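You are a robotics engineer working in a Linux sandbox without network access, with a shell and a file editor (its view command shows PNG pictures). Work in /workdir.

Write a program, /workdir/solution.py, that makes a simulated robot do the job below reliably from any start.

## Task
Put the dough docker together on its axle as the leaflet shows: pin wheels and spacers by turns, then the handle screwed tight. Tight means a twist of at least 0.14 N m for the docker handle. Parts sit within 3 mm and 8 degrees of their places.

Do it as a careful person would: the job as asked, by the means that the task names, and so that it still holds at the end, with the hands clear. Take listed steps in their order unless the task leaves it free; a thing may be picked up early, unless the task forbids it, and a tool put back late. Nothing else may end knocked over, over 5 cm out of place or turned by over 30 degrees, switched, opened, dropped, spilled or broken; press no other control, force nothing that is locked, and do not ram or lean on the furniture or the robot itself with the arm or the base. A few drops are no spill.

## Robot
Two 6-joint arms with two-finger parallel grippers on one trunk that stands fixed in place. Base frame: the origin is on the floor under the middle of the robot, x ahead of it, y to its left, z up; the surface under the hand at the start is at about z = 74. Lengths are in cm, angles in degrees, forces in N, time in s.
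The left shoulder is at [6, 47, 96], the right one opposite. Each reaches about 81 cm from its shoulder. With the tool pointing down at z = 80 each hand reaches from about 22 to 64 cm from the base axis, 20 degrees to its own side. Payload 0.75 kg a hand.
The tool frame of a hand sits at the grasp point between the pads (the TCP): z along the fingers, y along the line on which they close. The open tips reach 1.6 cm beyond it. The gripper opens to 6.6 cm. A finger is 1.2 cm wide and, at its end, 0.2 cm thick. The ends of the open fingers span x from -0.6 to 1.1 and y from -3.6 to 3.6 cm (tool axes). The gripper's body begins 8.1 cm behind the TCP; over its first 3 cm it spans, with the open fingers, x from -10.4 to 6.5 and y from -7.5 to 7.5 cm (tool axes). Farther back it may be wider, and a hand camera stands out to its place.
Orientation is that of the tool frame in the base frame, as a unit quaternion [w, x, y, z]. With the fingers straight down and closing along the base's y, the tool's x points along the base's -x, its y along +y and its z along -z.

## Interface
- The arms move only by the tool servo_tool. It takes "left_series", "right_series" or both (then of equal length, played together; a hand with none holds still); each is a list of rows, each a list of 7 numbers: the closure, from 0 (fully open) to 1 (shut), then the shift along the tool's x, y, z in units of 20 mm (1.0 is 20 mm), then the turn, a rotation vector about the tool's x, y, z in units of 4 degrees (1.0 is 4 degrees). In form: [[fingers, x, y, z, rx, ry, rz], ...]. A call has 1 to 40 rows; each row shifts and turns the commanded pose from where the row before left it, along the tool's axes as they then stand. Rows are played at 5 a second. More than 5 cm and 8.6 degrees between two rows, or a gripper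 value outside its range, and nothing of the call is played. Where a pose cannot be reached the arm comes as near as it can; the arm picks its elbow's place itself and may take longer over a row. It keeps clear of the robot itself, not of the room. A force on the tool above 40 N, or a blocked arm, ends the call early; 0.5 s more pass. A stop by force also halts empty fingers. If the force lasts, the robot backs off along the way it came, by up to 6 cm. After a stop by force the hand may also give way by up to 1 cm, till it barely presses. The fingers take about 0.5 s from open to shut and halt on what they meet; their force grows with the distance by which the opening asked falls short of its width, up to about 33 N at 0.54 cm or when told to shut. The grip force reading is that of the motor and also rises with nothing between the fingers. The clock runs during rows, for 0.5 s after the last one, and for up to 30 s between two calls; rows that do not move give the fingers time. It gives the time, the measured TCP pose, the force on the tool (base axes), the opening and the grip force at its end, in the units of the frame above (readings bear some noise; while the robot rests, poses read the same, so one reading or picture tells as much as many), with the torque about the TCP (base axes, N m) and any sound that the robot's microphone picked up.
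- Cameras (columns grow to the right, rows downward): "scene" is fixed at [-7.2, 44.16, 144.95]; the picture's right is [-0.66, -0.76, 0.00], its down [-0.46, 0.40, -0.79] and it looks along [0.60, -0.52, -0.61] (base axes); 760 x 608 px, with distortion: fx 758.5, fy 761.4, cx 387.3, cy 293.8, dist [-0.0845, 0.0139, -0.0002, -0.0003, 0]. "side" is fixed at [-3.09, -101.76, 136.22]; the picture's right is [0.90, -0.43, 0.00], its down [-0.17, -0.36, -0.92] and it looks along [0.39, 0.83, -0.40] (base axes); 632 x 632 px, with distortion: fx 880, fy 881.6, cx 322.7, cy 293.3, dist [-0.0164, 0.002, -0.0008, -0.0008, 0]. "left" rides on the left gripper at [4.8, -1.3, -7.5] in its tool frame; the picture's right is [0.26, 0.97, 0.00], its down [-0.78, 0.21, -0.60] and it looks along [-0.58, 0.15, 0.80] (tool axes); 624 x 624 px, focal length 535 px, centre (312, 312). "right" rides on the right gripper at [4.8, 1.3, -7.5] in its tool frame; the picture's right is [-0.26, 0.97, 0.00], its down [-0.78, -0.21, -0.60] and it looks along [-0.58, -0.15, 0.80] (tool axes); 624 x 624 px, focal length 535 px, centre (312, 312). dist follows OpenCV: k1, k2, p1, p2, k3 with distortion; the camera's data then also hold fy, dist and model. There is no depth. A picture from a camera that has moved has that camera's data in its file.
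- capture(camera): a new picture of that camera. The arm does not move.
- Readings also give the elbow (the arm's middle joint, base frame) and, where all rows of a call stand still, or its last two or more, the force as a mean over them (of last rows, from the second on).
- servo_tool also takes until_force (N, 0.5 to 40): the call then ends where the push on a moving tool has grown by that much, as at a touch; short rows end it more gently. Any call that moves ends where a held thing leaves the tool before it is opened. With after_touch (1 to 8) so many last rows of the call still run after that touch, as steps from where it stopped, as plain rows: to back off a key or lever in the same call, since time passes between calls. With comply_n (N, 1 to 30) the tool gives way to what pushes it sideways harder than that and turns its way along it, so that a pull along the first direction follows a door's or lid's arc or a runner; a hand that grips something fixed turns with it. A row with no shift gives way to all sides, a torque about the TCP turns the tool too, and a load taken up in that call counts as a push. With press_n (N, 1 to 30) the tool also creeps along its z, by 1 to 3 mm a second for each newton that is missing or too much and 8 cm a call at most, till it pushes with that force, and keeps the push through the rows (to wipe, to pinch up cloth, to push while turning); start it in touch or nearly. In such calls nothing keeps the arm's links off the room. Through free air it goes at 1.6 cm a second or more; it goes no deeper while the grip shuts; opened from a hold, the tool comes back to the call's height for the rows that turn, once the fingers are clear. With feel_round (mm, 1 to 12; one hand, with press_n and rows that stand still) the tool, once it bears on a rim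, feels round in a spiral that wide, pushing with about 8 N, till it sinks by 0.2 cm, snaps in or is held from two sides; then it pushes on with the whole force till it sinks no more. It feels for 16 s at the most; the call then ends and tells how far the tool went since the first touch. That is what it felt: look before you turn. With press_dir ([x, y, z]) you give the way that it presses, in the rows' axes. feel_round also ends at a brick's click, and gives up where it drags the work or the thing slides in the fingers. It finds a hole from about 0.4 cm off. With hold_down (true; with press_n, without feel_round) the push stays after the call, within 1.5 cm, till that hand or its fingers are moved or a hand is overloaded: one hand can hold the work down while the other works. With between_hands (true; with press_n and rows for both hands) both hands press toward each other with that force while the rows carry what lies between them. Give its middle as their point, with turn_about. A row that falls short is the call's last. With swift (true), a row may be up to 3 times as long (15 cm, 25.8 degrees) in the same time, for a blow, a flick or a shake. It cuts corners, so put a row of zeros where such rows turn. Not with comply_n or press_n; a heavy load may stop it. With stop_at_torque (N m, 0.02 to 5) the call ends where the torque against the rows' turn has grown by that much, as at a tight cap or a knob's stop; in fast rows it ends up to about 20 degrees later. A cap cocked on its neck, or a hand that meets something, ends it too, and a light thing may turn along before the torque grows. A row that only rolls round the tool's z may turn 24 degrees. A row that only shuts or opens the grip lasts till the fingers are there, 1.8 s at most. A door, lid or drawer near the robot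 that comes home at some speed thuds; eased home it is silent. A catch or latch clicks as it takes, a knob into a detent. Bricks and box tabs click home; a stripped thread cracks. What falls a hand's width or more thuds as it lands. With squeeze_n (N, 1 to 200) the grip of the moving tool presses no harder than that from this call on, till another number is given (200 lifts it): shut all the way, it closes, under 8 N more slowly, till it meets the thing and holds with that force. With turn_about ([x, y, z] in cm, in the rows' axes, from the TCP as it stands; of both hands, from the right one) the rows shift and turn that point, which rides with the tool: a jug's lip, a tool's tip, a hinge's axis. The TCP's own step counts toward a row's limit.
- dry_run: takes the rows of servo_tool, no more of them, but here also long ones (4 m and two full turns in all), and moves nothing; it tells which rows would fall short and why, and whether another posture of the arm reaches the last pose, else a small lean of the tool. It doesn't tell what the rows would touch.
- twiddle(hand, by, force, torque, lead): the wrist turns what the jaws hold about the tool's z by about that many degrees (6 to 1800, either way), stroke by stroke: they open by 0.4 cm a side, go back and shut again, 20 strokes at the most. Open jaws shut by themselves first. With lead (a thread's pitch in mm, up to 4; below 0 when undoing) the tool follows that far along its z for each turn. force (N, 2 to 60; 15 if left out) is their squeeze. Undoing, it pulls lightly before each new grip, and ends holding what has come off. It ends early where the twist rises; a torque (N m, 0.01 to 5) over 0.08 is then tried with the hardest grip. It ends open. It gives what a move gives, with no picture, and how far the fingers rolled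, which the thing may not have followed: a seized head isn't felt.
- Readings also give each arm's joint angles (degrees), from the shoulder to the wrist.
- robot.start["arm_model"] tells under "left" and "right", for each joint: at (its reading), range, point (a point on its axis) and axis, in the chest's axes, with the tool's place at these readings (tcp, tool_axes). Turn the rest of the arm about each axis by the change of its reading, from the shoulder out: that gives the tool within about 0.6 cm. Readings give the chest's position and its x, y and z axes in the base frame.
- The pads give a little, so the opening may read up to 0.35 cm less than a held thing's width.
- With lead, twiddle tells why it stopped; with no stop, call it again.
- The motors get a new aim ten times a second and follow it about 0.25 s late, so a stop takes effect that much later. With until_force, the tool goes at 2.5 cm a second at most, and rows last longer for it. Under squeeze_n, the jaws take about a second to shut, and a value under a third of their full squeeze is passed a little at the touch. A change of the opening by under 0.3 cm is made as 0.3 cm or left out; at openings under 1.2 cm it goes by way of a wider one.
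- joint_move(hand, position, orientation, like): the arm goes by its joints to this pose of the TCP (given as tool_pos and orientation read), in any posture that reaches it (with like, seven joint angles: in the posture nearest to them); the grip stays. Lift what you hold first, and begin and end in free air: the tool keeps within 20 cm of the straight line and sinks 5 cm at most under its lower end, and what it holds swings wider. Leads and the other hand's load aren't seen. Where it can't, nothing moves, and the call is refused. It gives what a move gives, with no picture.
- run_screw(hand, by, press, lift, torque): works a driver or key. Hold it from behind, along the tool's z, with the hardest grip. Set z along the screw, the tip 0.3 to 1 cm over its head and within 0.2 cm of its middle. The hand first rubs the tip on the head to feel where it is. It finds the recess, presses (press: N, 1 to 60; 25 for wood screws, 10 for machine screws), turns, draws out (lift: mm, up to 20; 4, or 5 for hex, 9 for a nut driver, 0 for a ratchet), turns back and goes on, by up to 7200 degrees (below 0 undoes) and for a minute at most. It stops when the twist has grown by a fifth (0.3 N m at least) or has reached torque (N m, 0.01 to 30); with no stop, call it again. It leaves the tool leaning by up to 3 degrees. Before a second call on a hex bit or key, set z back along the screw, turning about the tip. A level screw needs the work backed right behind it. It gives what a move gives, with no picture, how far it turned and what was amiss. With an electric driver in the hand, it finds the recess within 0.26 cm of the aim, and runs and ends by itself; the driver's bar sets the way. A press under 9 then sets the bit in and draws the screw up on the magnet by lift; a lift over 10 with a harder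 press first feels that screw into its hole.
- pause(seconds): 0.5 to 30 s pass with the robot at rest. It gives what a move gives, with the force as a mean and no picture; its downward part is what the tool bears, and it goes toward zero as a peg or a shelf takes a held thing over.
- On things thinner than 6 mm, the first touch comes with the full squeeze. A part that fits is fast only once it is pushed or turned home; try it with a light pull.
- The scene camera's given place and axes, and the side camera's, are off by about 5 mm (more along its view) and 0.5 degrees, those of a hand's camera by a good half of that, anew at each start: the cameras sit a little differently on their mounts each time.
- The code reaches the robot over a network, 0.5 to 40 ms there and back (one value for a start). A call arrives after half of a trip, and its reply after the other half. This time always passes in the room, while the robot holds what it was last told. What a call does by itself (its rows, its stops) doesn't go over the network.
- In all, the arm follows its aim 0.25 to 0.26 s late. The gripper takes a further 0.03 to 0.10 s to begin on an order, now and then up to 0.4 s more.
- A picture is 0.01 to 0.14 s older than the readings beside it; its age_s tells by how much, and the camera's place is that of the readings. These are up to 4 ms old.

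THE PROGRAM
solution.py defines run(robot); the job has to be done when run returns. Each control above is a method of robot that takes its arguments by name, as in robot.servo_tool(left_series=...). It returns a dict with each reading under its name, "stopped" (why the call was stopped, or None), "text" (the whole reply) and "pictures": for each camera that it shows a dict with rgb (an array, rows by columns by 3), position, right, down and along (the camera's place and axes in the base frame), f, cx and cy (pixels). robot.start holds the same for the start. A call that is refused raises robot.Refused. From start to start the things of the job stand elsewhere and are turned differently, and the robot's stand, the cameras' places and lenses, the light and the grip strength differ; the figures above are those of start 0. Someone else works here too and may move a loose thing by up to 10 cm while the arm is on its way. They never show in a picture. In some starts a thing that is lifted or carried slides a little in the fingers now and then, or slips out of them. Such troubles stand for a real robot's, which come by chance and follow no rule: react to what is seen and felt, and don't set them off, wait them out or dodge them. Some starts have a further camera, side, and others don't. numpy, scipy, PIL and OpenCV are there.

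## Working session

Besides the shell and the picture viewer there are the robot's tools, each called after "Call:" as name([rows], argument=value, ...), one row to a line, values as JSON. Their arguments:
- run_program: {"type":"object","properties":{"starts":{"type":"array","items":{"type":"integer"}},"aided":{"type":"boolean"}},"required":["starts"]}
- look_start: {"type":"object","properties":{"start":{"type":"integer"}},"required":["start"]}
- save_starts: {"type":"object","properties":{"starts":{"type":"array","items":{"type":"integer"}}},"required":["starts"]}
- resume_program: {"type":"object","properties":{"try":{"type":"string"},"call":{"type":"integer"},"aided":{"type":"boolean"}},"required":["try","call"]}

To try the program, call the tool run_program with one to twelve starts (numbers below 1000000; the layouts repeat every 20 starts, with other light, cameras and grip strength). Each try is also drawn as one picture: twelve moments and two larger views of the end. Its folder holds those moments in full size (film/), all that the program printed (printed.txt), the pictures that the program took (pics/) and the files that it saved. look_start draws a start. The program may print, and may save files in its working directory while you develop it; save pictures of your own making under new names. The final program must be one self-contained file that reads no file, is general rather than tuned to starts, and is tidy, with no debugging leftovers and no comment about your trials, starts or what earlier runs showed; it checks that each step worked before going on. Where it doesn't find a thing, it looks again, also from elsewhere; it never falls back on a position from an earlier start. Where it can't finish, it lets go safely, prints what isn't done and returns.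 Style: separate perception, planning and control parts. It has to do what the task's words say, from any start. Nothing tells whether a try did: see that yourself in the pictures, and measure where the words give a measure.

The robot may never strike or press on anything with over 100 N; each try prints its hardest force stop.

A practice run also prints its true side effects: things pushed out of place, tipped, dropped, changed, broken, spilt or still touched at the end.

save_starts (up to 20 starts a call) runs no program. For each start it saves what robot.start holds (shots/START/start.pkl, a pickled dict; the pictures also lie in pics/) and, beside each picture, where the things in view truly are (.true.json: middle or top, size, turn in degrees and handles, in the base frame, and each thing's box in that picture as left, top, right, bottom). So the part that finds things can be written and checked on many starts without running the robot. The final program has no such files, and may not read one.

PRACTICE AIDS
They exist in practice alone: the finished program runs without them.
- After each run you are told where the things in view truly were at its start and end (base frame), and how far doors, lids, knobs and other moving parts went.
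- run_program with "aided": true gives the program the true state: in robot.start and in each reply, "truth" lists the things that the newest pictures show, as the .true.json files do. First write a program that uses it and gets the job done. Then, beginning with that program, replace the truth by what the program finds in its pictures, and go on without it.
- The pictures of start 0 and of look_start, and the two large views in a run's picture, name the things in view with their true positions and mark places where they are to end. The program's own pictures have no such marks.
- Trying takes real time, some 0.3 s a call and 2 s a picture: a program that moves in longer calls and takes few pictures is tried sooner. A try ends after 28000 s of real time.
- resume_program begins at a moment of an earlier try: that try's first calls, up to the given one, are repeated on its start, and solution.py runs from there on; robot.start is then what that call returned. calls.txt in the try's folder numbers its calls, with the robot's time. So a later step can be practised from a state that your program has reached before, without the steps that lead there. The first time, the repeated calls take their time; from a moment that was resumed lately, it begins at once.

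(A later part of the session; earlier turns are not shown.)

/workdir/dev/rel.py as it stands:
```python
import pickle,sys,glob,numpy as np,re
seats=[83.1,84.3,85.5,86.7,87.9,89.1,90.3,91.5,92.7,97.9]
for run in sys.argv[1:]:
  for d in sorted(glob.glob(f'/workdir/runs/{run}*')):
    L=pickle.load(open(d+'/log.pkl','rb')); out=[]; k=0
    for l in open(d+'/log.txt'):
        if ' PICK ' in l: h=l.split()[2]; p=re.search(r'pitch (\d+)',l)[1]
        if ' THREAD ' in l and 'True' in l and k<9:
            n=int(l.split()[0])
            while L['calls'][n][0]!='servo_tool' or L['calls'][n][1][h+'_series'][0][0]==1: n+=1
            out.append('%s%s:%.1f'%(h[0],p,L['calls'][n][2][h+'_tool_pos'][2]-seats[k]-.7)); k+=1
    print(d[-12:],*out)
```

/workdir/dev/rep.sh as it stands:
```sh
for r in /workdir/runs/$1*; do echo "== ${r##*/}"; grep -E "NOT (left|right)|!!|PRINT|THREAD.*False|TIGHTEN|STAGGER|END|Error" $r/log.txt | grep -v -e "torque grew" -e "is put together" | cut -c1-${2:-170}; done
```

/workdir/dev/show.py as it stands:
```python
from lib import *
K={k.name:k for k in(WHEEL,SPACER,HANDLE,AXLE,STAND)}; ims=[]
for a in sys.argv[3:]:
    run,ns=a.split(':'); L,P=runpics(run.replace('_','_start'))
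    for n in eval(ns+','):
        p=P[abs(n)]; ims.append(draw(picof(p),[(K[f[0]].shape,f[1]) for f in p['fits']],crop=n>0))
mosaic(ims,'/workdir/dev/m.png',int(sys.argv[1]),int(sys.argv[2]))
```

```bash
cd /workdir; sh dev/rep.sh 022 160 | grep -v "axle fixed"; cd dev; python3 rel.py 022
```

```text
== 022_start232
440 TIGHTEN True friction 0.07 [0.05, 0.21, 0.21, 0.24, 0.25, 0.25, 0.28, 0.28, 0.26, 0.28, 0.27, 0.36, 0.57] -1.8
445 END robot time 710.0 real 1515 cpu 93 pics 83
== 022_start233
48    NOT right pin wheel held 0.57 sh 0.95 ev 0.72 [ 35.35 -20.49  97.46] lean 0.5 yaw 29.8 
48    NOT right pin wheel held 0.57 sh 0.95 ev 0.72 [ 35.35 -20.49  97.46] lean 0.5 yaw 29.8 
428 TIGHTEN True friction 0.07 [0.04, 0.22, 0.21, 0.25, 0.22, 0.25, 0.26, 0.3, 0.28, 0.31, 0.29, 0.29, 0.47] -1.7
433 END robot time 740.0 real 1521 cpu 122 pics 87
== 022_start234
438 TIGHTEN True friction 0.07 [0.08, 0.04, 0.14, 0.2, 0.3, 0.31, 0.29, 0.31, 0.31, 0.31, 0.31, 0.55] -7.7
443 END robot time 710.5 real 1538 cpu 94 pics 83
== 022_start235
8    NOT right handle loose 0.15 sh 1.00 ev 0.22 [ 34.63 -22.65  79.8 ] lean 4.2 yaw 80.6 
443 TIGHTEN True friction 0.07 [0.04, 0.26, 0.25, 0.28, 0.29, 0.31, 0.31, 0.26, 0.33, 0.31, 0.66] 1.3
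448 END robot time 724.2 real 1499 cpu 99 pics 83
== 022_start236
455 TIGHTEN True friction 0.08 [0.05, 0.12, 0.22, 0.27, 0.24, 0.27, 0.26, 0.31, 0.31, 0.29, 0.55] -1.4
460 END robot time 760.0 real 1523 cpu 82 pics 82
== 022_start237
105   !! ['stopped in row 6 (right hand): the held thing left the tool; the commanded pose is now the measured one']
105 PRINT Trying again, as the part is not between the fingers.
111    NOT right pin wheel fixed 0.14 sh 0.93 ev 0.17 [ 46.19 -10.88  85.45] lean 0.0 yaw -0.6 
275   !! ['heard: thud', 'stopped in row 16 (left hand): the held thing left the tool; the commanded pose is now the measured one']
275 PRINT Trying again, as the part is not between the fingers.
281    NOT left pin wheel fixed 0.15 sh 0.94 ev 0.24 [ 46.22 -10.89  90.24] lean 0.1 yaw -0.6 
399 PRINT Trying again, as the next pin wheel is nowhere to be seen.
401    NOT right pin wheel fixed 0.14 sh 0.96 ev 0.17 [ 46.31 -10.97  92.63] lean 0.1 yaw -0.7 
573 TIGHTEN True friction 0.08 [0.09, 0.24, 0.21, 0.23, 0.24, 0.25, 0.28, 0.32, 0.32, 0.26, 0.3, 0.32, 0.53] -1.0
578 END robot time 1098.0 real 2041 cpu 260 pics 129
== 022_start238
471 TIGHTEN True friction 0.08 [0.06, 0.16, 0.13, 0.2, 0.17, 0.24, 0.29, 0.2, 0.29, 0.29, 0.31, 0.31, 0.26, 0.43] -6.0
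476 END robot time 760.3 real 1598 cpu 80 pics 82
== 022_start239
418 TIGHTEN True friction 0.06 [0.02, 0.18, 0.19, 0.21, 0.24, 0.25, 0.26, 0.27, 0.25, 0.31, 0.31, 0.3, 0.61] -5.2
423 END robot time 700.5 real 1476 cpu 80 pics 82
== 022_start240
448 TIGHTEN True friction 0.06 [0.09, 0.24, 0.23, 0.28, 0.27, 0.28, 0.26, 0.31, 0.27, 0.56] -2.9
453 END robot time 754.1 real 1528 cpu 83 pics 82
== 022_start241
271   !! ['heard: thud', 'stopped in row 16 (right hand): the held thing left the tool; the commanded pose is now the measured one']
271 PRINT Trying again, as the part is not between the fingers.
276    NOT right spacer fixed 0.29 sh 0.63 ev 0.29 [ 45.51 -15.85  91.46] lean 0.1 yaw -0.6 
468 TIGHTEN True friction 0.06 [0.04, 0.21, 0.24, 0.22, 0.24, 0.29, 0.26, 0.3, 0.31, 0.29, 0.3, 0.32, 0.55] 2.2
473 END robot time 763.8 real 1553 cpu 105 pics 87
== 022_start242
434 TIGHTEN True friction 0.07 [0.03, 0.11, 0.31, 0.33, 0.27, 0.32, 0.6] -11.0
439 END robot time 711.7 real 1496 cpu 84 pics 84
== 022_start243
97   !! ['stopped in row 1 (right hand): the held thing left the tool; the commanded pose is now the measured one']
97 PRINT Trying again, as the part is not between the fingers.
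103    NOT right pin wheel fixed 0.14 sh 0.93 ev 0.14 [40.5  -5.61 85.44] lean 0.0 yaw -0.1 
326   !! ['stopped in row 12 (left hand): the held thing left the tool; the commanded pose is now the measured one']
327 PRINT Trying again, as the part is not between the fingers.
332    NOT left pin wheel fixed 0.14 sh 0.92 ev 0.17 [40.57 -5.64 92.66] lean 0.1 yaw -0.1 
485 TIGHTEN True friction 0.07 [0.08, 0.18, 0.25, 0.18, 0.2, 0.22, 0.27, 0.29, 0.27, 0.32, 0.32, 0.29, 0.53] -9.5
490 END robot time 804.5 real 1603 cpu 118 pics 95
022_start232 r30:0.3 r15:2.5 r22:0.6 r15:0.6 r22:-0.3 r15:1.2 r22:-0.1 r15:0.6 r22:-0.2
022_start233 r30:-0.3 r15:2.3 r22:0.7 r15:1.1 r22:0.0 r15:0.9 r22:-0.0 r15:1.0 r22:-0.0
022_start234 r30:-0.2 r15:2.3 r22:0.7 r15:0.3 r22:-0.1 r15:0.6 r22:-0.3 r15:0.5 r22:-0.4
022_start235 r30:0.0 r15:2.4 r22:0.8 r15:0.4 r30:-0.0 r15:0.4 r30:-0.0 r15:0.4 r40:0.4
022_start236 r30:-0.3 l30:1.1 r30:-0.4 r15:0.7 l22:-0.1 r15:0.4 l15:0.3 r15:0.3 l22:0.2
022_start237 r30:0.0 r15:2.5 r22:0.5 r15:0.8 r40:-0.1 r15:0.7 l45:-0.7 r15:0.8 l45:0.3
022_start238 r30:-0.5 r15:2.1 l30:0.1 r15:0.2 l30:-0.3 r15:0.5 l30:0.1 r15:0.4 l30:-0.2
022_start239 r30:-0.2 r15:2.1 r22:0.7 r15:0.8 l35:0.1 r15:0.5 r40:-0.2 r15:0.7 l35:0.3
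022_start240 r30:0.4 r15:2.6 l40:-0.2 r15:0.8 l40:-0.1 r15:0.6 l40:0.2 r15:0.9 l40:-0.1
022_start241 r30:0.3 r15:2.7 r22:0.9 r15:1.0 r30:0.0 r15:1.3 r22:-0.1 r15:1.0 r40:1.0
022_start242 r30:0.0 r15:2.7 r22:1.0 r15:1.0 r22:-0.0 r15:0.7 l30:0.5 r15:0.9 l30:0.4
022_start243 r30:0.2 r15:2.6 r30:0.2 r8:0.6 r35:-0.2 r15:0.8 l22:-0.5 r15:0.4 r30:0.7
```

```bash
cd /workdir && awk '$1>=94 && $1<=440' runs/022_start237/log.txt | grep -E "cand|add|PICK|PRINT|!!|NOT" | cut -c1-170; awk '$1>=102 && $1<=122' runs/022_start237/log.txt | grep -E "path"; awk '$1>=272 && $1<=335' runs/022_start237/log.txt | grep -E "path" | cut -c1-90
```

```text
94 PICK right pin wheel [41.65  3.61 76.67] lean 0.3 yaw 14.1 pitch 22 turn 4 tool 22 tcp [0.03 0.03 0.56] real 313
105   !! ['stopped in row 6 (right hand): the held thing left the tool; the commanded pose is now the measured one']
105 PRINT Trying again, as the part is not between the fingers.
111    NOT right pin wheel fixed 0.14 sh 0.93 ev 0.17 [ 46.19 -10.88  85.45] lean 0.0 yaw -0.6 
116    cand side pin wheel True [0.57, 0.55, 0.43]
120    cand left pin wheel True [0.6, 0.44]
129    cand right pin wheel True [0.74]
129    add pin wheel  [35.08 -2.2  74.8 ] lean 0.1 yaw 23.8 
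131 PICK right pin wheel [35.13 -2.07 74.68] lean 0.1 yaw 23.8 pitch 22 turn 27 tool 22 tcp [-0.12 -0.2   1.25] real 499
161 PICK right spacer [ 45.48 -33.2   76.33] lean 0.6 yaw 0.0 pitch 15 turn 41 tool 16 tcp [0.01 0.01 0.94] real 569
199 PICK right pin wheel [43.68 13.59 76.63] lean 0.2 yaw 16.9 pitch 40 turn 4 tool 40 tcp [-0.09 -0.09  0.55] real 642
232 PICK right spacer [ 35.51 -28.56  76.42] lean 0.5 yaw 0.1 pitch 15 turn 58 tool 15 tcp [0.   0.01 0.94] real 729
264 PICK left pin wheel [52.23 15.59 76.6 ] lean 0.1 yaw -2.0 pitch 45 turn 77 tool 45 tcp [-0.12 -0.12  0.53] real 814
275   !! ['heard: thud', 'stopped in row 16 (left hand): the held thing left the tool; the commanded pose is now the measured one']
275 PRINT Trying again, as the part is not between the fingers.
281    NOT left pin wheel fixed 0.15 sh 0.94 ev 0.24 [ 46.22 -10.89  90.24] lean 0.1 yaw -0.6 
286    cand side pin wheel True [0.57, 0.56, 0.43, 0.43]
290    cand left pin wheel True [0.52, 0.51, 0.47]
301    cand right pin wheel True [0.62, 0.59]
338 PICK left pin wheel [58.7   7.85 76.53] lean 0.0 yaw 6.3 pitch 45 turn 28 tool 45 tcp [-0.17  0.04  0.53] real 1133
372 PICK right spacer [ 38.51 -36.13  76.43] lean 0.5 yaw 0.1 pitch 15 turn 72 tool 15 tcp [0.   0.01 0.94] real 1214
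399 PRINT Trying again, as the next pin wheel is nowhere to be seen.
401    NOT right pin wheel fixed 0.14 sh 0.96 ev 0.17 [ 46.31 -10.97  92.63] lean 0.1 yaw -0.7 
406    cand side pin wheel True [0.57, 0.44, 0.43, 0.42]
412    cand left pin wheel True [0.51, 0.48]
414    cand left pin wheel True [0.78]
414    add pin wheel  [47.92 -2.02 75.07] lean 12.2 yaw 20.1 
416 PICK left pin wheel [47.97 -2.05 74.97] lean 12.4 yaw 20.2 pitch 45 turn -20 tool 33 tcp [0.   0.46 0.82] real 1351
104    path right [[38, -2, 100], [48, -14, 98]] [40. 21. 80. -4. 58. 14.]
109    path right [[41, -18, 103], [43, -18, 94]] [ 33.  13. 100.  21.  49. -48.]
111    path right [[38, -25, 97]] [ 36.   7.  99.   1.  74. -30.]
113    path right [[34, -47, 104]] [  0. -28. 123.   0.  65.   0.]
116    path left [[40, 39, 97]] [ 12.   1. 106.   3.  77.  38.]
118    path left [[26, 39, 97]] [ 19. -25. 131.   3.  77.  45.]
120    path left [[25, 1, 97]] [66. 29. 65.  3. 90. 35.]
122    path left [[59, 17, 92]] [29. 37. 64. -2. 59. 10.]
274    path left [[52, 16, 84], [42, -11, 107], [43, -12, 98]] [55. 46. 45.  7. 48. -9.]
279    path left [[37, -8, 97]] [ 66.  40.  52. -24.  66.  48.]
281    path left [[25, -4, 95]] [71. 32. 65. -6. 78. 42.]
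283    path left [[35, 47, 104]] [  0. -28. 123.   0.  65.   0.]
286    path left [[41, 39, 97]] [ 11.   2. 104.   3.  78.  38.]
288    path left [[26, 39, 97]] [ 19. -25. 132.   3.  77.  45.]
290    path left [[33, 2, 95]] [60. 28. 72. -6. 76. 42.]
292    path left [[58, 10, 92]] [ 39.  52.  37. -15.  78.  45.]
294    path left [[35, 47, 104]] [  0. -28. 123.   0.  65.   0.]
295    path right [[40, -39, 97]] [ 14.  -0. 108.   1.  72. -31.]
297    path right [[39, -27, 97]] [ 32.   8.  99.   1.  74. -31.]
299    path right [[24, -9, 97]] [ 66.  14.  90.   1.  76. -30.]
301    path right [[22, -28, 97]] [ 50. -19. 128.   1.  71. -32.]
303    path right [[50, -20, 94], [57, -14, 91]] [ 28.  41.  59.  18.  63. -44.]
305    path right [[34, -47, 104]] [  0. -28. 123.   0.  65.   0.]
306    path left [[36, 18, 97]] [42. 13. 90.  3. 81. 36.]
308    path left [[35, 47, 104]] [  0. -28. 123.   0.  65.   0.]
309    path right [[56, -29, 94]] [ 18.  29.  72.   8.  70. -37.]
311    path right [[52, -30, 108], [26, 7, 94]] [ 68.  40.  51.   8.  79. -35.]
313    path right [[18, -45, 97]] [ 10. -47. 146.   1.  82. -38.]
315    path right [[34, -47, 104]] [  0. -28. 123.   0.  65.   0.]
316    path left [[52, 16, 95]] [35. 36. 58. -6. 81. 41.]
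318    path left [[35, 47, 104]] [  0. -28. 123.   0.  65.   0.]
319    path right [[57, -43, 97]] [  5.  31.  62.   1.  86. -30.]
321    path right [[34, -47, 104]] [  0. -28. 123.   0.  65.   0.]
322    path left [[17, 36, 97]] [ 43. -38. 140.   3.  82.  52.]
324    path left [[35, 47, 104]] [  0. -28. 123.   0.  65.   0.]
325    path right [[36, -59, 97]] [-22.  -4. 113.   1.  71. -31.]
327    path right [[17, -57, 97]] [-43. -40. 143.   1.  78. -37.]
329    path right [[34, -47, 104]] [  0. -28. 123.   0.  65.   0.]
330    path left [[58, 34, 97]] [12. 40. 47.  3. 98. 35.]
332    path left [[35, 47, 104]] [  0. -28. 123.   0.  65.   0.]
333    path right [[56, -60, 97]] [-15.  34.  58.   1.  88. -30.]
335    path right [[34, -47, 104]] [  0. -28. 123.   0.  65.   0.]
```

```bash
cd /workdir/dev && export OMP_NUM_THREADS=1 OPENBLAS_NUM_THREADS=1 && python3 show.py 4 400 022_237:-281,-283,-286,-290,-292,-294,-305,-318
```

```text
(no output)
```

View /workdir/dev/m.png

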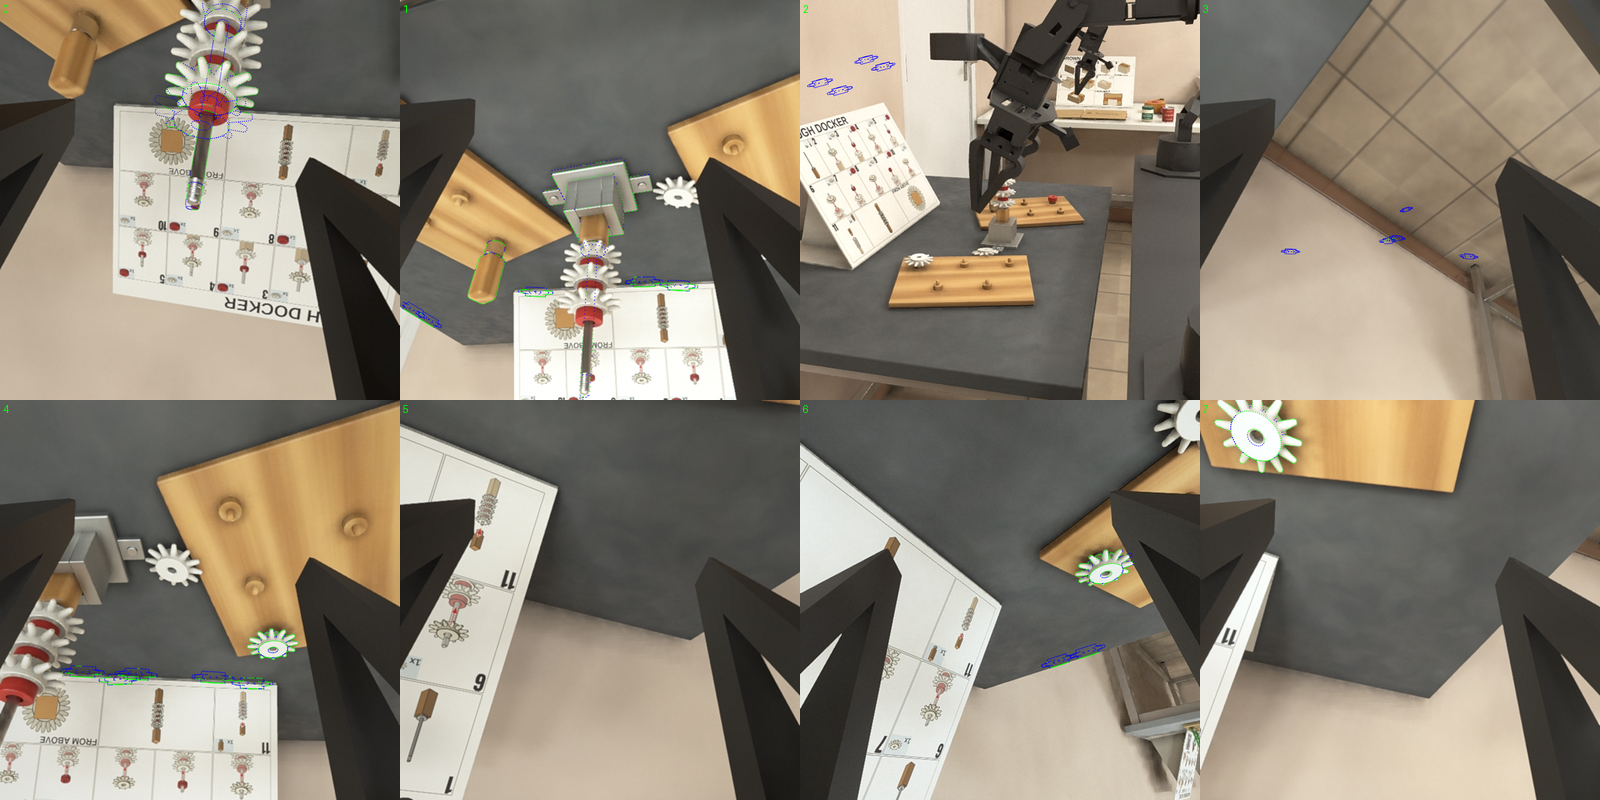

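```bash
cd /workdir && ls && wc -l src/*.py && cat dev/mk.sh
```

```text
__pycache__
dev
pics
runs
shots
solution.py
src
start0
  153 src/a_geometry.py
  240 src/b_shapes.py
  217 src/c_outline.py
  133 src/d_belief.py
  325 src/e_scene.py
  288 src/f_planning.py
  187 src/g_control.py
  424 src/h_job.py
 1967 total
cd /workdir; if [ "$1" = final ]; then cat src/*.py > solution.py; else cat src/*.py dev/harness.py ${1:+dev/$1.py} > solution.py; fi; python3 -m py_compile solution.py
```

```bash
cd /workdir && grep -n "def fits" -A70 src/*.py | head -140
```

```text
src/e_scene.py:268:    def fits(self, kind, tipped):
src/e_scene.py-269-        """Fine fits from the best rough ones that differ from each other."""
src/e_scene.py-270-        tried = []
src/e_scene.py-271-        for rough in sorted(self.scan(kind, tipped), key=Fit.rank):
src/e_scene.py-272-            if rough.score < 0.15 or len(tried) >= self.scene.missing(kind) + 6:
src/e_scene.py-273-                break
src/e_scene.py-274-            place_and_axis = np.r_[rough.pose[:3, 3] / kind.radius, rough.pose[:3, 2]]
src/e_scene.py-275-            if rough.share > 0.6 and all(norm(place_and_axis - other) > 0.9 for other in tried):
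src/e_scene.py-276-                tried.append(place_and_axis)
src/e_scene.py-277-                along_ray = np.r_[1.5 * unit(rough.pose[:3, 3]), 0, 0, 0]
src/e_scene.py-278-                spread = spread_of(0.2, 6.0 if tipped else 3.0) + np.outer(along_ray, along_ray)
src/e_scene.py-279-                fit = locate(self.picture, kind.shape, rough.pose, spread, 90 if tipped else 30)
src/e_scene.py-280-                if fit.share > (0.9 if tipped and kind is HANDLE else 0.6):
src/e_scene.py-281-                    yield fit
src/e_scene.py-282-
src/e_scene.py-283-    def candidates(self, kind, fallen):
src/e_scene.py-284-        """Convincing fits of a missing kind, one on each line of sight. Drawings on the leaflet do not count."""
src/e_scene.py-285-        if not self.scene.missing(kind):
src/e_scene.py-286-            return []
src/e_scene.py-287-        self.screen_all_but(None)
src/e_scene.py-288-        enough = self.ENOUGH_IF_NEW if self.camera.arm else self.ENOUGH_FOR_A_HINT
src/e_scene.py-289-        taken = [apply(inverse(self.camera.pose), thing.place) for thing in self.scene.things() if thing.kind is kind]
src/e_scene.py-290-        found = []
src/e_scene.py-291-        for fit in sorted((fit for tipped in {False, fallen} for fit in self.fits(kind, tipped)), key=Fit.rank):
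src/e_scene.py-292-            apart = all(norm(np.cross(unit(fit.pose[:3, 3]), place)) > kind.radius for place in taken)
src/e_scene.py-293-            if apart and self.evidence(kind, fit) > enough and not self.on_paper(kind, fit):
src/e_scene.py-294-                found.append(fit)
src/e_scene.py-295-                taken.append(fit.pose[:3, 3])
src/e_scene.py-296-        return found
src/e_scene.py-297-
src/e_scene.py-298-    def discover(self, kind, fallen):
src/e_scene.py-299-        """Adds to the scene what the picture shows of the missing things of a kind."""
src/e_scene.py-300-        for fit in self.candidates(kind, fallen):
src/e_scene.py-301-            if not self.scene.missing(kind) or norm(fit.pose[:3, 3]) > self.RANGE:
src/e_scene.py-302-                continue
src/e_scene.py-303-            pose = self.camera.pose @ fit.pose
src/e_scene.py-304-            if kind is STAND or not fallen:
src/e_scene.py-305-                pose = upright([*pose[:2, 3], kind.rests(False)[0][2, 3]], bearing(pose[:, 0]))
src/e_scene.py-306-            level = [0.1, 0.1, 0.1] if kind is STAND else [1.2, 5.0, 5.0]
src/e_scene.py-307-            thing = Thing(self.belief, kind, pose, [5.0, 5.0, *level, 10.0 if kind.period or fallen else 0.1])
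src/e_scene.py-308-            if self.absorb(thing, fit):
src/e_scene.py-309-                self.scene.add(thing, self.evidence(kind, fit) < self.BEYOND_DOUBT)
src/e_scene.py-310-
src/e_scene.py-311-    def take_stock(self, fallen=False):
src/e_scene.py-312-        """Sights the loose things in view, forgets those that are gone and searches for the missing ones."""
src/e_scene.py-313-        if self.scene.stand and self.share(self.scene.stand) > 0.5:
src/e_scene.py-314-            self.sight(self.scene.stand)
src/e_scene.py-315-        shares = {part: self.share(part) for part in self.scene.loose}
src/e_scene.py-316-        confirmed = [part for part, share in shares.items() if share > 0.6 and self.sight(part)]
src/e_scene.py-317-        for part, share in shares.items():
src/e_scene.py-318-            if share > 0.95 and part not in confirmed and norm(part.place - self.camera.place) < self.RANGE:
src/e_scene.py-319-                self.scene.lose(part, confirmed)
src/e_scene.py-320-        for kind in KINDS:
src/e_scene.py-321-            self.discover(kind, fallen)
src/e_scene.py-322-        self.screen_all_but(None)
src/e_scene.py-323-        self.scene.tabletop.note(self.picture, self.camera.pose)
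src/e_scene.py-324-
src/e_scene.py-325-
```

```bash
cd /workdir && cat src/a_geometry.py src/b_shapes.py
```

```text
"""Assembles the dough docker: five pin wheels and four spacers by turns, then the handle.

The file has five parts: geometry, perception (outline fitting and a filter that learns the arms'
errors), planning (grasp choice and paths), control (arm and gripper motion) and the job itself.
Lengths are in cm and angles in degrees; poses are 4 x 4 matrices.
"""
import collections
import contextlib
import functools
import itertools
from dataclasses import dataclass

import cv2
import numpy as np
from scipy import ndimage
from scipy.spatial import ConvexHull
from scipy.spatial.distance import cdist

# ======================================================================================
# Geometry
# ======================================================================================

UP = np.array([0.0, 0.0, 1.0])
DEG = np.pi / 180
HANDS = ("left", "right")


def norm(v):
    return float(np.linalg.norm(v))


def unit(v):
    v = np.asarray(v, float)
    return v / np.maximum(np.linalg.norm(v, axis=-1, keepdims=True), 1e-12)


def wrap(angle, period=360.0):
    return (angle + period / 2) % period - period / 2


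def rotation(vector):
    return cv2.Rodrigues(np.asarray(vector, float) * DEG)[0]


def rotation_vector(matrix):
    matrix = matrix[:3, :3]
    skew = (matrix - matrix.T)[[2, 0, 1], [1, 2, 0]] / 2
    if np.trace(matrix) > 0:
        return unit(skew) * np.arctan2(norm(skew), (np.trace(matrix) - 1) / 2) / DEG
    return cv2.Rodrigues(np.ascontiguousarray(matrix))[0].ravel() / DEG


def nearest_rotation(matrix):
    u, _, vt = np.linalg.svd(matrix)
    return u @ vt


def quaternion_axes(quaternion):
    w, *axis = quaternion
    return rotation(unit(axis) * 2 * np.arctan2(norm(axis), w) / DEG)


def turn_between(a, b):
    """The shortest rotation vector that takes direction a to direction b."""
    axis = np.cross(a, b)
    return unit(axis) * np.arctan2(norm(axis), np.dot(a, b)) / DEG


def make_pose(position=(0, 0, 0), axes=np.eye(3)):
    pose = np.eye(4)
    pose[:3, :3], pose[:3, 3] = axes, position
    return pose


def upright(position, yaw=0.0):
    return make_pose(position, rotation(UP * yaw))


def inverse(pose):
    return make_pose(-pose[:3, :3].T @ pose[:3, 3], pose[:3, :3].T)


def apply(pose, points):
    return np.asarray(points, float) @ pose[:3, :3].T + pose[:3, 3]


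def nudged(pose, shift=(0, 0, 0), turn=(0, 0, 0)):
    """The pose shifted, and turned about its own origin, along the axes of its parent frame."""
    return make_pose(pose[:3, 3] + shift, rotation(turn) @ pose[:3, :3])


def difference(a, b):
    """The shift and turn (six numbers) that nudge pose b to pose a."""
    return np.r_[a[:3, 3] - b[:3, 3], rotation_vector(a[:3, :3] @ b[:3, :3].T)]


def bearing(vector):
    return float(np.arctan2(vector[1], vector[0]) / DEG)


def jacobian(function, size, step=1e-3):
    """A function's value and slope at zero."""
    base = function(np.zeros(size))
    return base, np.array([function(d) - base for d in np.eye(size) * step]).T / step


class Chain:
    """Forward and inverse kinematics of one arm, in the terms of its own readings."""

    def __init__(self, model, chest):
        self.used = [i for i, axis in enumerate(model["axis"]) if norm(axis) > 0.5]
        self.zero = np.array(model["at"])[self.used]
        self.points = apply(chest, model["point"])[self.used]
        self.axes = unit(np.array(model["axis"])[self.used] @ chest[:3, :3].T)
        self.tool = chest @ make_pose(model["tcp"], nearest_rotation(np.array(model["tool_axes"]).T))
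        self.shoulder = self.points[1]
        self.wrist = apply(inverse(self.tool), self.points[4])
        self.stretch = norm(self.points[2] - self.shoulder) + norm(self.points[4] - self.points[2])

    def frames(self, joints):
        """The tool's pose, and a point on each joint's axis with the axis' direction."""
        axes, origin = np.eye(3), np.zeros(3)
        points, directions = [], []
        for point, axis, angle in zip(self.points, self.axes, joints - self.zero):
            points.append(axes @ point + origin)
            directions.append(axes @ axis)
            axes = axes @ rotation(axis * angle)
            origin = points[-1] - axes @ point
        return make_pose(origin, axes) @ self.tool, np.array(points), np.array(directions)

    def forward(self, joints):
        return self.frames(joints)[0]

    def slope(self, joints):
        """The tool's pose, and the shift and turn that a degree of each joint gives it."""
        tool, points, directions = self.frames(joints)
        return tool, np.vstack([np.cross(directions, tool[:3, 3] - points).T * DEG, directions.T])

    def solve(self, pose, seed):
        """Joint angles near the seed that reach the pose, or None."""
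        if norm(apply(pose, self.wrist) - self.shoulder) > self.stretch:
            return None
        joints = np.array(seed, float)
        for _ in range(30):
            tool, slope = self.slope(joints)
            error = difference(pose, tool)
            if np.abs(error).max() < 1e-3:
                return joints
            step = np.linalg.solve(slope.T @ slope + 1e-6 * np.eye(6), slope.T @ error)
            joints += step * min(1.0, 20 / np.abs(step).max())
        return None


# ======================================================================================
# Perception: shapes
# ======================================================================================

TABLE_HEIGHT = 74.0
BOARD_HEIGHT = TABLE_HEIGHT + 1.2
COLLAR_RISE = 0.8       # a peg's collar holds its part so far above the board
ROD_LENGTH = 12.6
AXLE_LENGTH = 21.0      # from the table, as it stands in its socket
HANDLE_CAUGHT = 2.9     # the handle's middle above the axle's tip where the thread begins,
HANDLE_HOME = 2.4       # and where it ends
THREAD_PITCH = 0.125
OPENING = 6.6           # of a gripper, at its widest
PAD_MIDDLE = 0.255      # along the tool's x
TIP_REACH = 1.6         # along the tool's z
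FLIP = np.diag([1.0, -1.0, -1.0, 1.0])


class Solid:
    """A convex body, given by points on its surface."""

    def __init__(self, points):
        hull = ConvexHull(points)
        self.points = hull.points[hull.vertices]
        self.planes = np.unique(hull.equations.round(5), axis=0)

    def silhouette(self, eye):
        """The closed line round the body as seen from the eye, running clockwise in a picture."""
        rays = self.points - eye
        along = unit(unit(rays).mean(axis=0))
        right = unit(np.cross(np.eye(3)[np.argmin(np.abs(along))], along))
        flat = rays @ np.c_[right, np.cross(along, right)] / np.maximum(rays @ along, 0.1)[:, None]
        order = cv2.convexHull((1000 * flat).astype(np.float32), returnPoints=False).ravel()
        return self.points[np.r_[order, order[0]]]

    def hides(self, points, eye, margin):
        """Which of the points lie in or behind the body, grown by the margin."""
        at_point = points @ self.planes[:, :3].T + self.planes[:, 3] - margin
        at_eye = self.planes[:, :3] @ eye + self.planes[:, 3] - margin
        crossing = at_point / (at_point - at_eye + 1e-12)
        enter = np.where(at_point > 0, np.where(at_eye > 0, 2.0, crossing), 0.0).max(axis=1)
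        leave = np.where((at_point <= 0) & (at_eye > 0), crossing, 1.0).min(axis=1)
        return enter < leave


@dataclass
class Prism:
    """An upright body whose cross-section is a square, of some half width, with rounded corners."""
    half: float
    corner: float
    low: float
    high: float

    def distances(self, points):
        beside = np.hypot(*np.maximum(np.abs(points[:, :2]) - self.half + self.corner, 0).T) - self.corner
        beyond = np.maximum(self.low - points[:, 2], points[:, 2] - self.high)
        return np.hypot(np.maximum(beside, 0), np.maximum(beyond, 0)) + np.minimum(np.maximum(beside, beyond), 0)


@dataclass
class Shape:
    """Convex bodies whose silhouettes show in a picture, and further sharp lines on them."""
    solids: list
    creases: tuple = ()


def ring(radius, z, count=48):
    angles = np.linspace(0, 2 * np.pi, count + 1)
    return np.c_[radius * np.cos(angles), radius * np.sin(angles), np.full(count + 1, z)]


def lathed(profile, count=48):
    return np.vstack([ring(radius, z, count)[1:] for radius, z in profile])


def rectangle(half_x, half_y, z):
    return np.array([[1, 1, 1], [-1, 1, 1], [-1, -1, 1], [1, -1, 1], [1, 1, 1]]) * [half_x, half_y, z]


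def block(half_x, half_y, low, high):
    return np.vstack([rectangle(half_x, half_y, low), rectangle(half_x, half_y, high)])


def rounded_block(half, low, high, radius):
    ball = lathed([(np.cos(a), np.sin(a)) for a in np.linspace(-np.pi / 2, np.pi / 2, 9)], 16)
    corners = block(half - radius, half - radius, low + radius, high - radius)
    return (corners[:, None] + radius * ball).reshape(-1, 3)


def wheel_shape():
    pin = lathed([(0.35, 1.55), (0.18, 2.72), (0.11, 2.8)], 12) @ rotation([0, 90, 0]).T
    pins = [Solid(pin @ rotation(UP * yaw).T) for yaw in range(0, 360, 30)]
    hub = Solid(lathed([(1.55, -0.7), (1.6, -0.65), (1.6, 0.65), (1.55, 0.7)]))
    return Shape([hub] + pins, (ring(1.6, 0.65), ring(0.54, 0.7)))


def spacer_shape():
    body = Solid(lathed([(1.15, -0.5), (1.2, -0.45), (1.2, 0.45), (1.15, 0.5)]))
    return Shape([body], (ring(1.2, 0.45), ring(0.56, 0.5), ring(0.56, -0.5)))


def handle_shape():
    wood, nut = rounded_block(1.3, -2.0, 3.8, 0.5), lathed([(1.2, -3.8), (1.2, -2.0)])
    return Shape([Solid(wood), Solid(nut)])


def axle_shape():
    """The axle, with its origin at the middle of the tip."""
    rod = Solid(lathed([(0.4, -ROD_LENGTH), (0.4, -1.3), (0.385, -0.2), (0.31, 0.0)], 32))
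    collar = Solid(lathed([(1.2, -ROD_LENGTH - 0.4), (1.2, -ROD_LENGTH)]))
    grip = Solid(rounded_block(1.3, -ROD_LENGTH - 3.9, -ROD_LENGTH - 0.4, 0.5))
    return Shape([rod, collar, grip], (ring(0.31, 0.0), ring(0.4, -1.35), ring(1.2, -ROD_LENGTH)))


def socket_shape():
    """The axle's stand, with its origin where the axle's tip is."""
    plate, socket, tabs = (top - AXLE_LENGTH for top in (0.55, 4.85, 0.4))
    solids = [Solid(block(2.57, 2.57, plate, socket)),
              Solid(block(3.95, 3.95, -AXLE_LENGTH, plate)),
              Solid(block(1.12, 6.15, -AXLE_LENGTH, tabs))]
    return Shape(solids, (rectangle(3.95, 3.95, plate), rectangle(2.57, 2.57, socket)))


def stand_shape():
    socket, axle = socket_shape(), axle_shape()
    return Shape(socket.solids + axle.solids, socket.creases + axle.creases)


def finger_corners(side, width, back):
    """A finger's cross-section so far behind its end, in the tool's axes: two inner, two outer corners."""
    inner, outer = width / 2 + 0.096 * back, width / 2 + 0.231 + 0.416 * back
    return np.array([[PAD_MIDDLE + sign * (0.493 + spread * back), side * y, TIP_REACH - back]
                     for y, spread in ((inner, 0.351), (outer, 0.208)) for sign in (1, -1)])


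def fingertips(width):
    return np.vstack([finger_corners(side, width, 0) for side in (-1, 1)])


def finger_solids(width):
    return [Solid(np.vstack([finger_corners(side, width, back) for back in (0, 7.5)])) for side in (-1, 1)]


def finger_edges(width):
    """The edges of the fingers that stand out against the background in the hand's own camera."""
    lines = []
    for side in (-1, 1):
        end, root = finger_corners(side, width, 0), finger_corners(side, width, 3.5)
        lines += [np.array(line) for line in (end[:2], (end[1], root[1]), (end[2], root[2]))]
    return Shape([], tuple(lines))


def is_white(hue, saturation, value):
    return (saturation < 0.33) & (value > 110)


def is_red(hue, saturation, value):
    return (np.abs(wrap(hue - 3)) < 15) & (saturation > 0.28) & (value > 25)


def is_wood(hue, saturation, value):
    return (np.abs(hue - 32) < 13) & (saturation > 0.35) & (value > 40)


def is_table(hue, saturation, value):
    return (saturation < 0.3) & (value < 140)


@dataclass(frozen=True)
class Grip:
    """A way to hold a part: the turn and the height of the line between the pads, and the tips' reach beyond it."""
    turn: float
    height: float
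    depth: float


@dataclass(eq=False)
class Kind:
    """What a sort of thing looks like, and how it is handled."""
    name: str
    shape: Shape
    bulk: Solid                     # a plain body for what it hides
    period: float                   # the least turn that leaves it looking the same; 0 for a round thing
    colour: object                  # tells whether hue, saturation and value are its own
    patch: np.ndarray               # points at which it shows that colour
    radius: float = 0.0             # of the cylinder that encloses it
    half: float = 0.0               # from its origin down to its foot
    width: float = 0.0              # between the shut fingers
    grips: tuple = ()               # the best one first
    pitch: float = 0.0              # the best angle between its axis and the fingers,
    most_pitch: float = 53.0        # and the largest at which the camera sees the axle's tip under it
    leanings: tuple = (0, 17, 34)   # at which it may be set down

    @property
    def opening(self):
        """Of the fingers as they come at it."""
        return min(self.width + 1.5, OPENING)

    @property
    def prism(self):
        section = (1.3, 0.5) if self is HANDLE else (self.radius, self.radius)
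        return Prism(*section, -self.half, self.half)

    @property
    def faces(self):
        """The turns that bring a side up which may be its top."""
        return (np.eye(4),) if self is HANDLE else (np.eye(4), FLIP)

    def rests(self, tipped):
        """The poses in which it is looked for, over the room's origin: upright, or leaning and lying after a fall."""
        ground = TABLE_HEIGHT if self is STAND else BOARD_HEIGHT
        standing = [upright(UP * (ground + self.half), yaw) for yaw in np.arange(0, self.period or 1, 10)]
        if not tipped:
            return standing
        leaning = [nudged(pose, turn=turn) for pose in standing for turn in ring(24, 0, 6)[1:]]
        lying = [make_pose(UP * (ground + 0.5), rotation(UP * way) @ rotation([0, 90, 0]))
                 for way in range(0, 360 // len(self.faces), 10)]
        return {STAND: [], WHEEL: leaning, SPACER: leaning + lying, HANDLE: lying}[self]


WHEEL = Kind("pin wheel", wheel_shape(), Solid(lathed([(1.6, -0.7), (2.8, -0.1), (2.8, 0.1), (1.6, 0.7)], 12)),
             30, is_white, ring(1.1, 0.7, 6)[1:], radius=2.8, half=0.7, width=5.45,
             grips=(Grip(15, 0, 1.1), Grip(0, 0, 0.7), Grip(0, 0, 0.35)), pitch=30)
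SPACER = Kind("spacer", spacer_shape(), Solid(lathed([(1.2, -0.5), (1.2, 0.5)], 16)),
              0, is_red, ring(0.85, 0.3, 6)[1:], radius=1.2, half=0.5, width=2.35,
              grips=(Grip(0, 0, 0.7), Grip(0, 0.2, 0.3)), pitch=25)
HANDLE = Kind("handle", handle_shape(), Solid(block(1.3, 1.3, -3.8, 3.8)),
              90, is_wood, np.outer(np.linspace(-1.4, 3.2, 6), UP), radius=1.65, half=3.8, width=2.55,
              grips=(Grip(0, 2.0, 1.1), Grip(0, 2.0, 0.6), Grip(0, 0, 0.8)), pitch=15, most_pitch=37, leanings=(0, 90))
AXLE = Kind("axle", axle_shape(), Solid(lathed([(0.42, -ROD_LENGTH), (0.42, 0)], 8)), 0, is_wood, np.zeros((0, 3)))
STAND = Kind("axle's stand", stand_shape(),
             Solid(np.vstack([socket_shape().solids[0].points, rectangle(1.3, 1.3, -ROD_LENGTH)])),
             180, is_wood, ring(0.4, -ROD_LENGTH - 3.2, 6)[1:], radius=4.5, half=AXLE_LENGTH)
STAND_PRISMS = [Prism(half, corner, -AXLE_LENGTH, top)
                for half, corner, top in ((0.4, 0.4, 0), (1.3, 0.5, -ROD_LENGTH), (2.6, 0.2, -16.1), (4.0, 0.2, -20.4))]
PEG = Prism(0.7, 0.7, -COLLAR_RISE, COLLAR_RISE)
KINDS = (STAND, WHEEL, SPACER, HANDLE)
ORDER = (WHEEL, SPACER) * 4 + (WHEEL, HANDLE)
```

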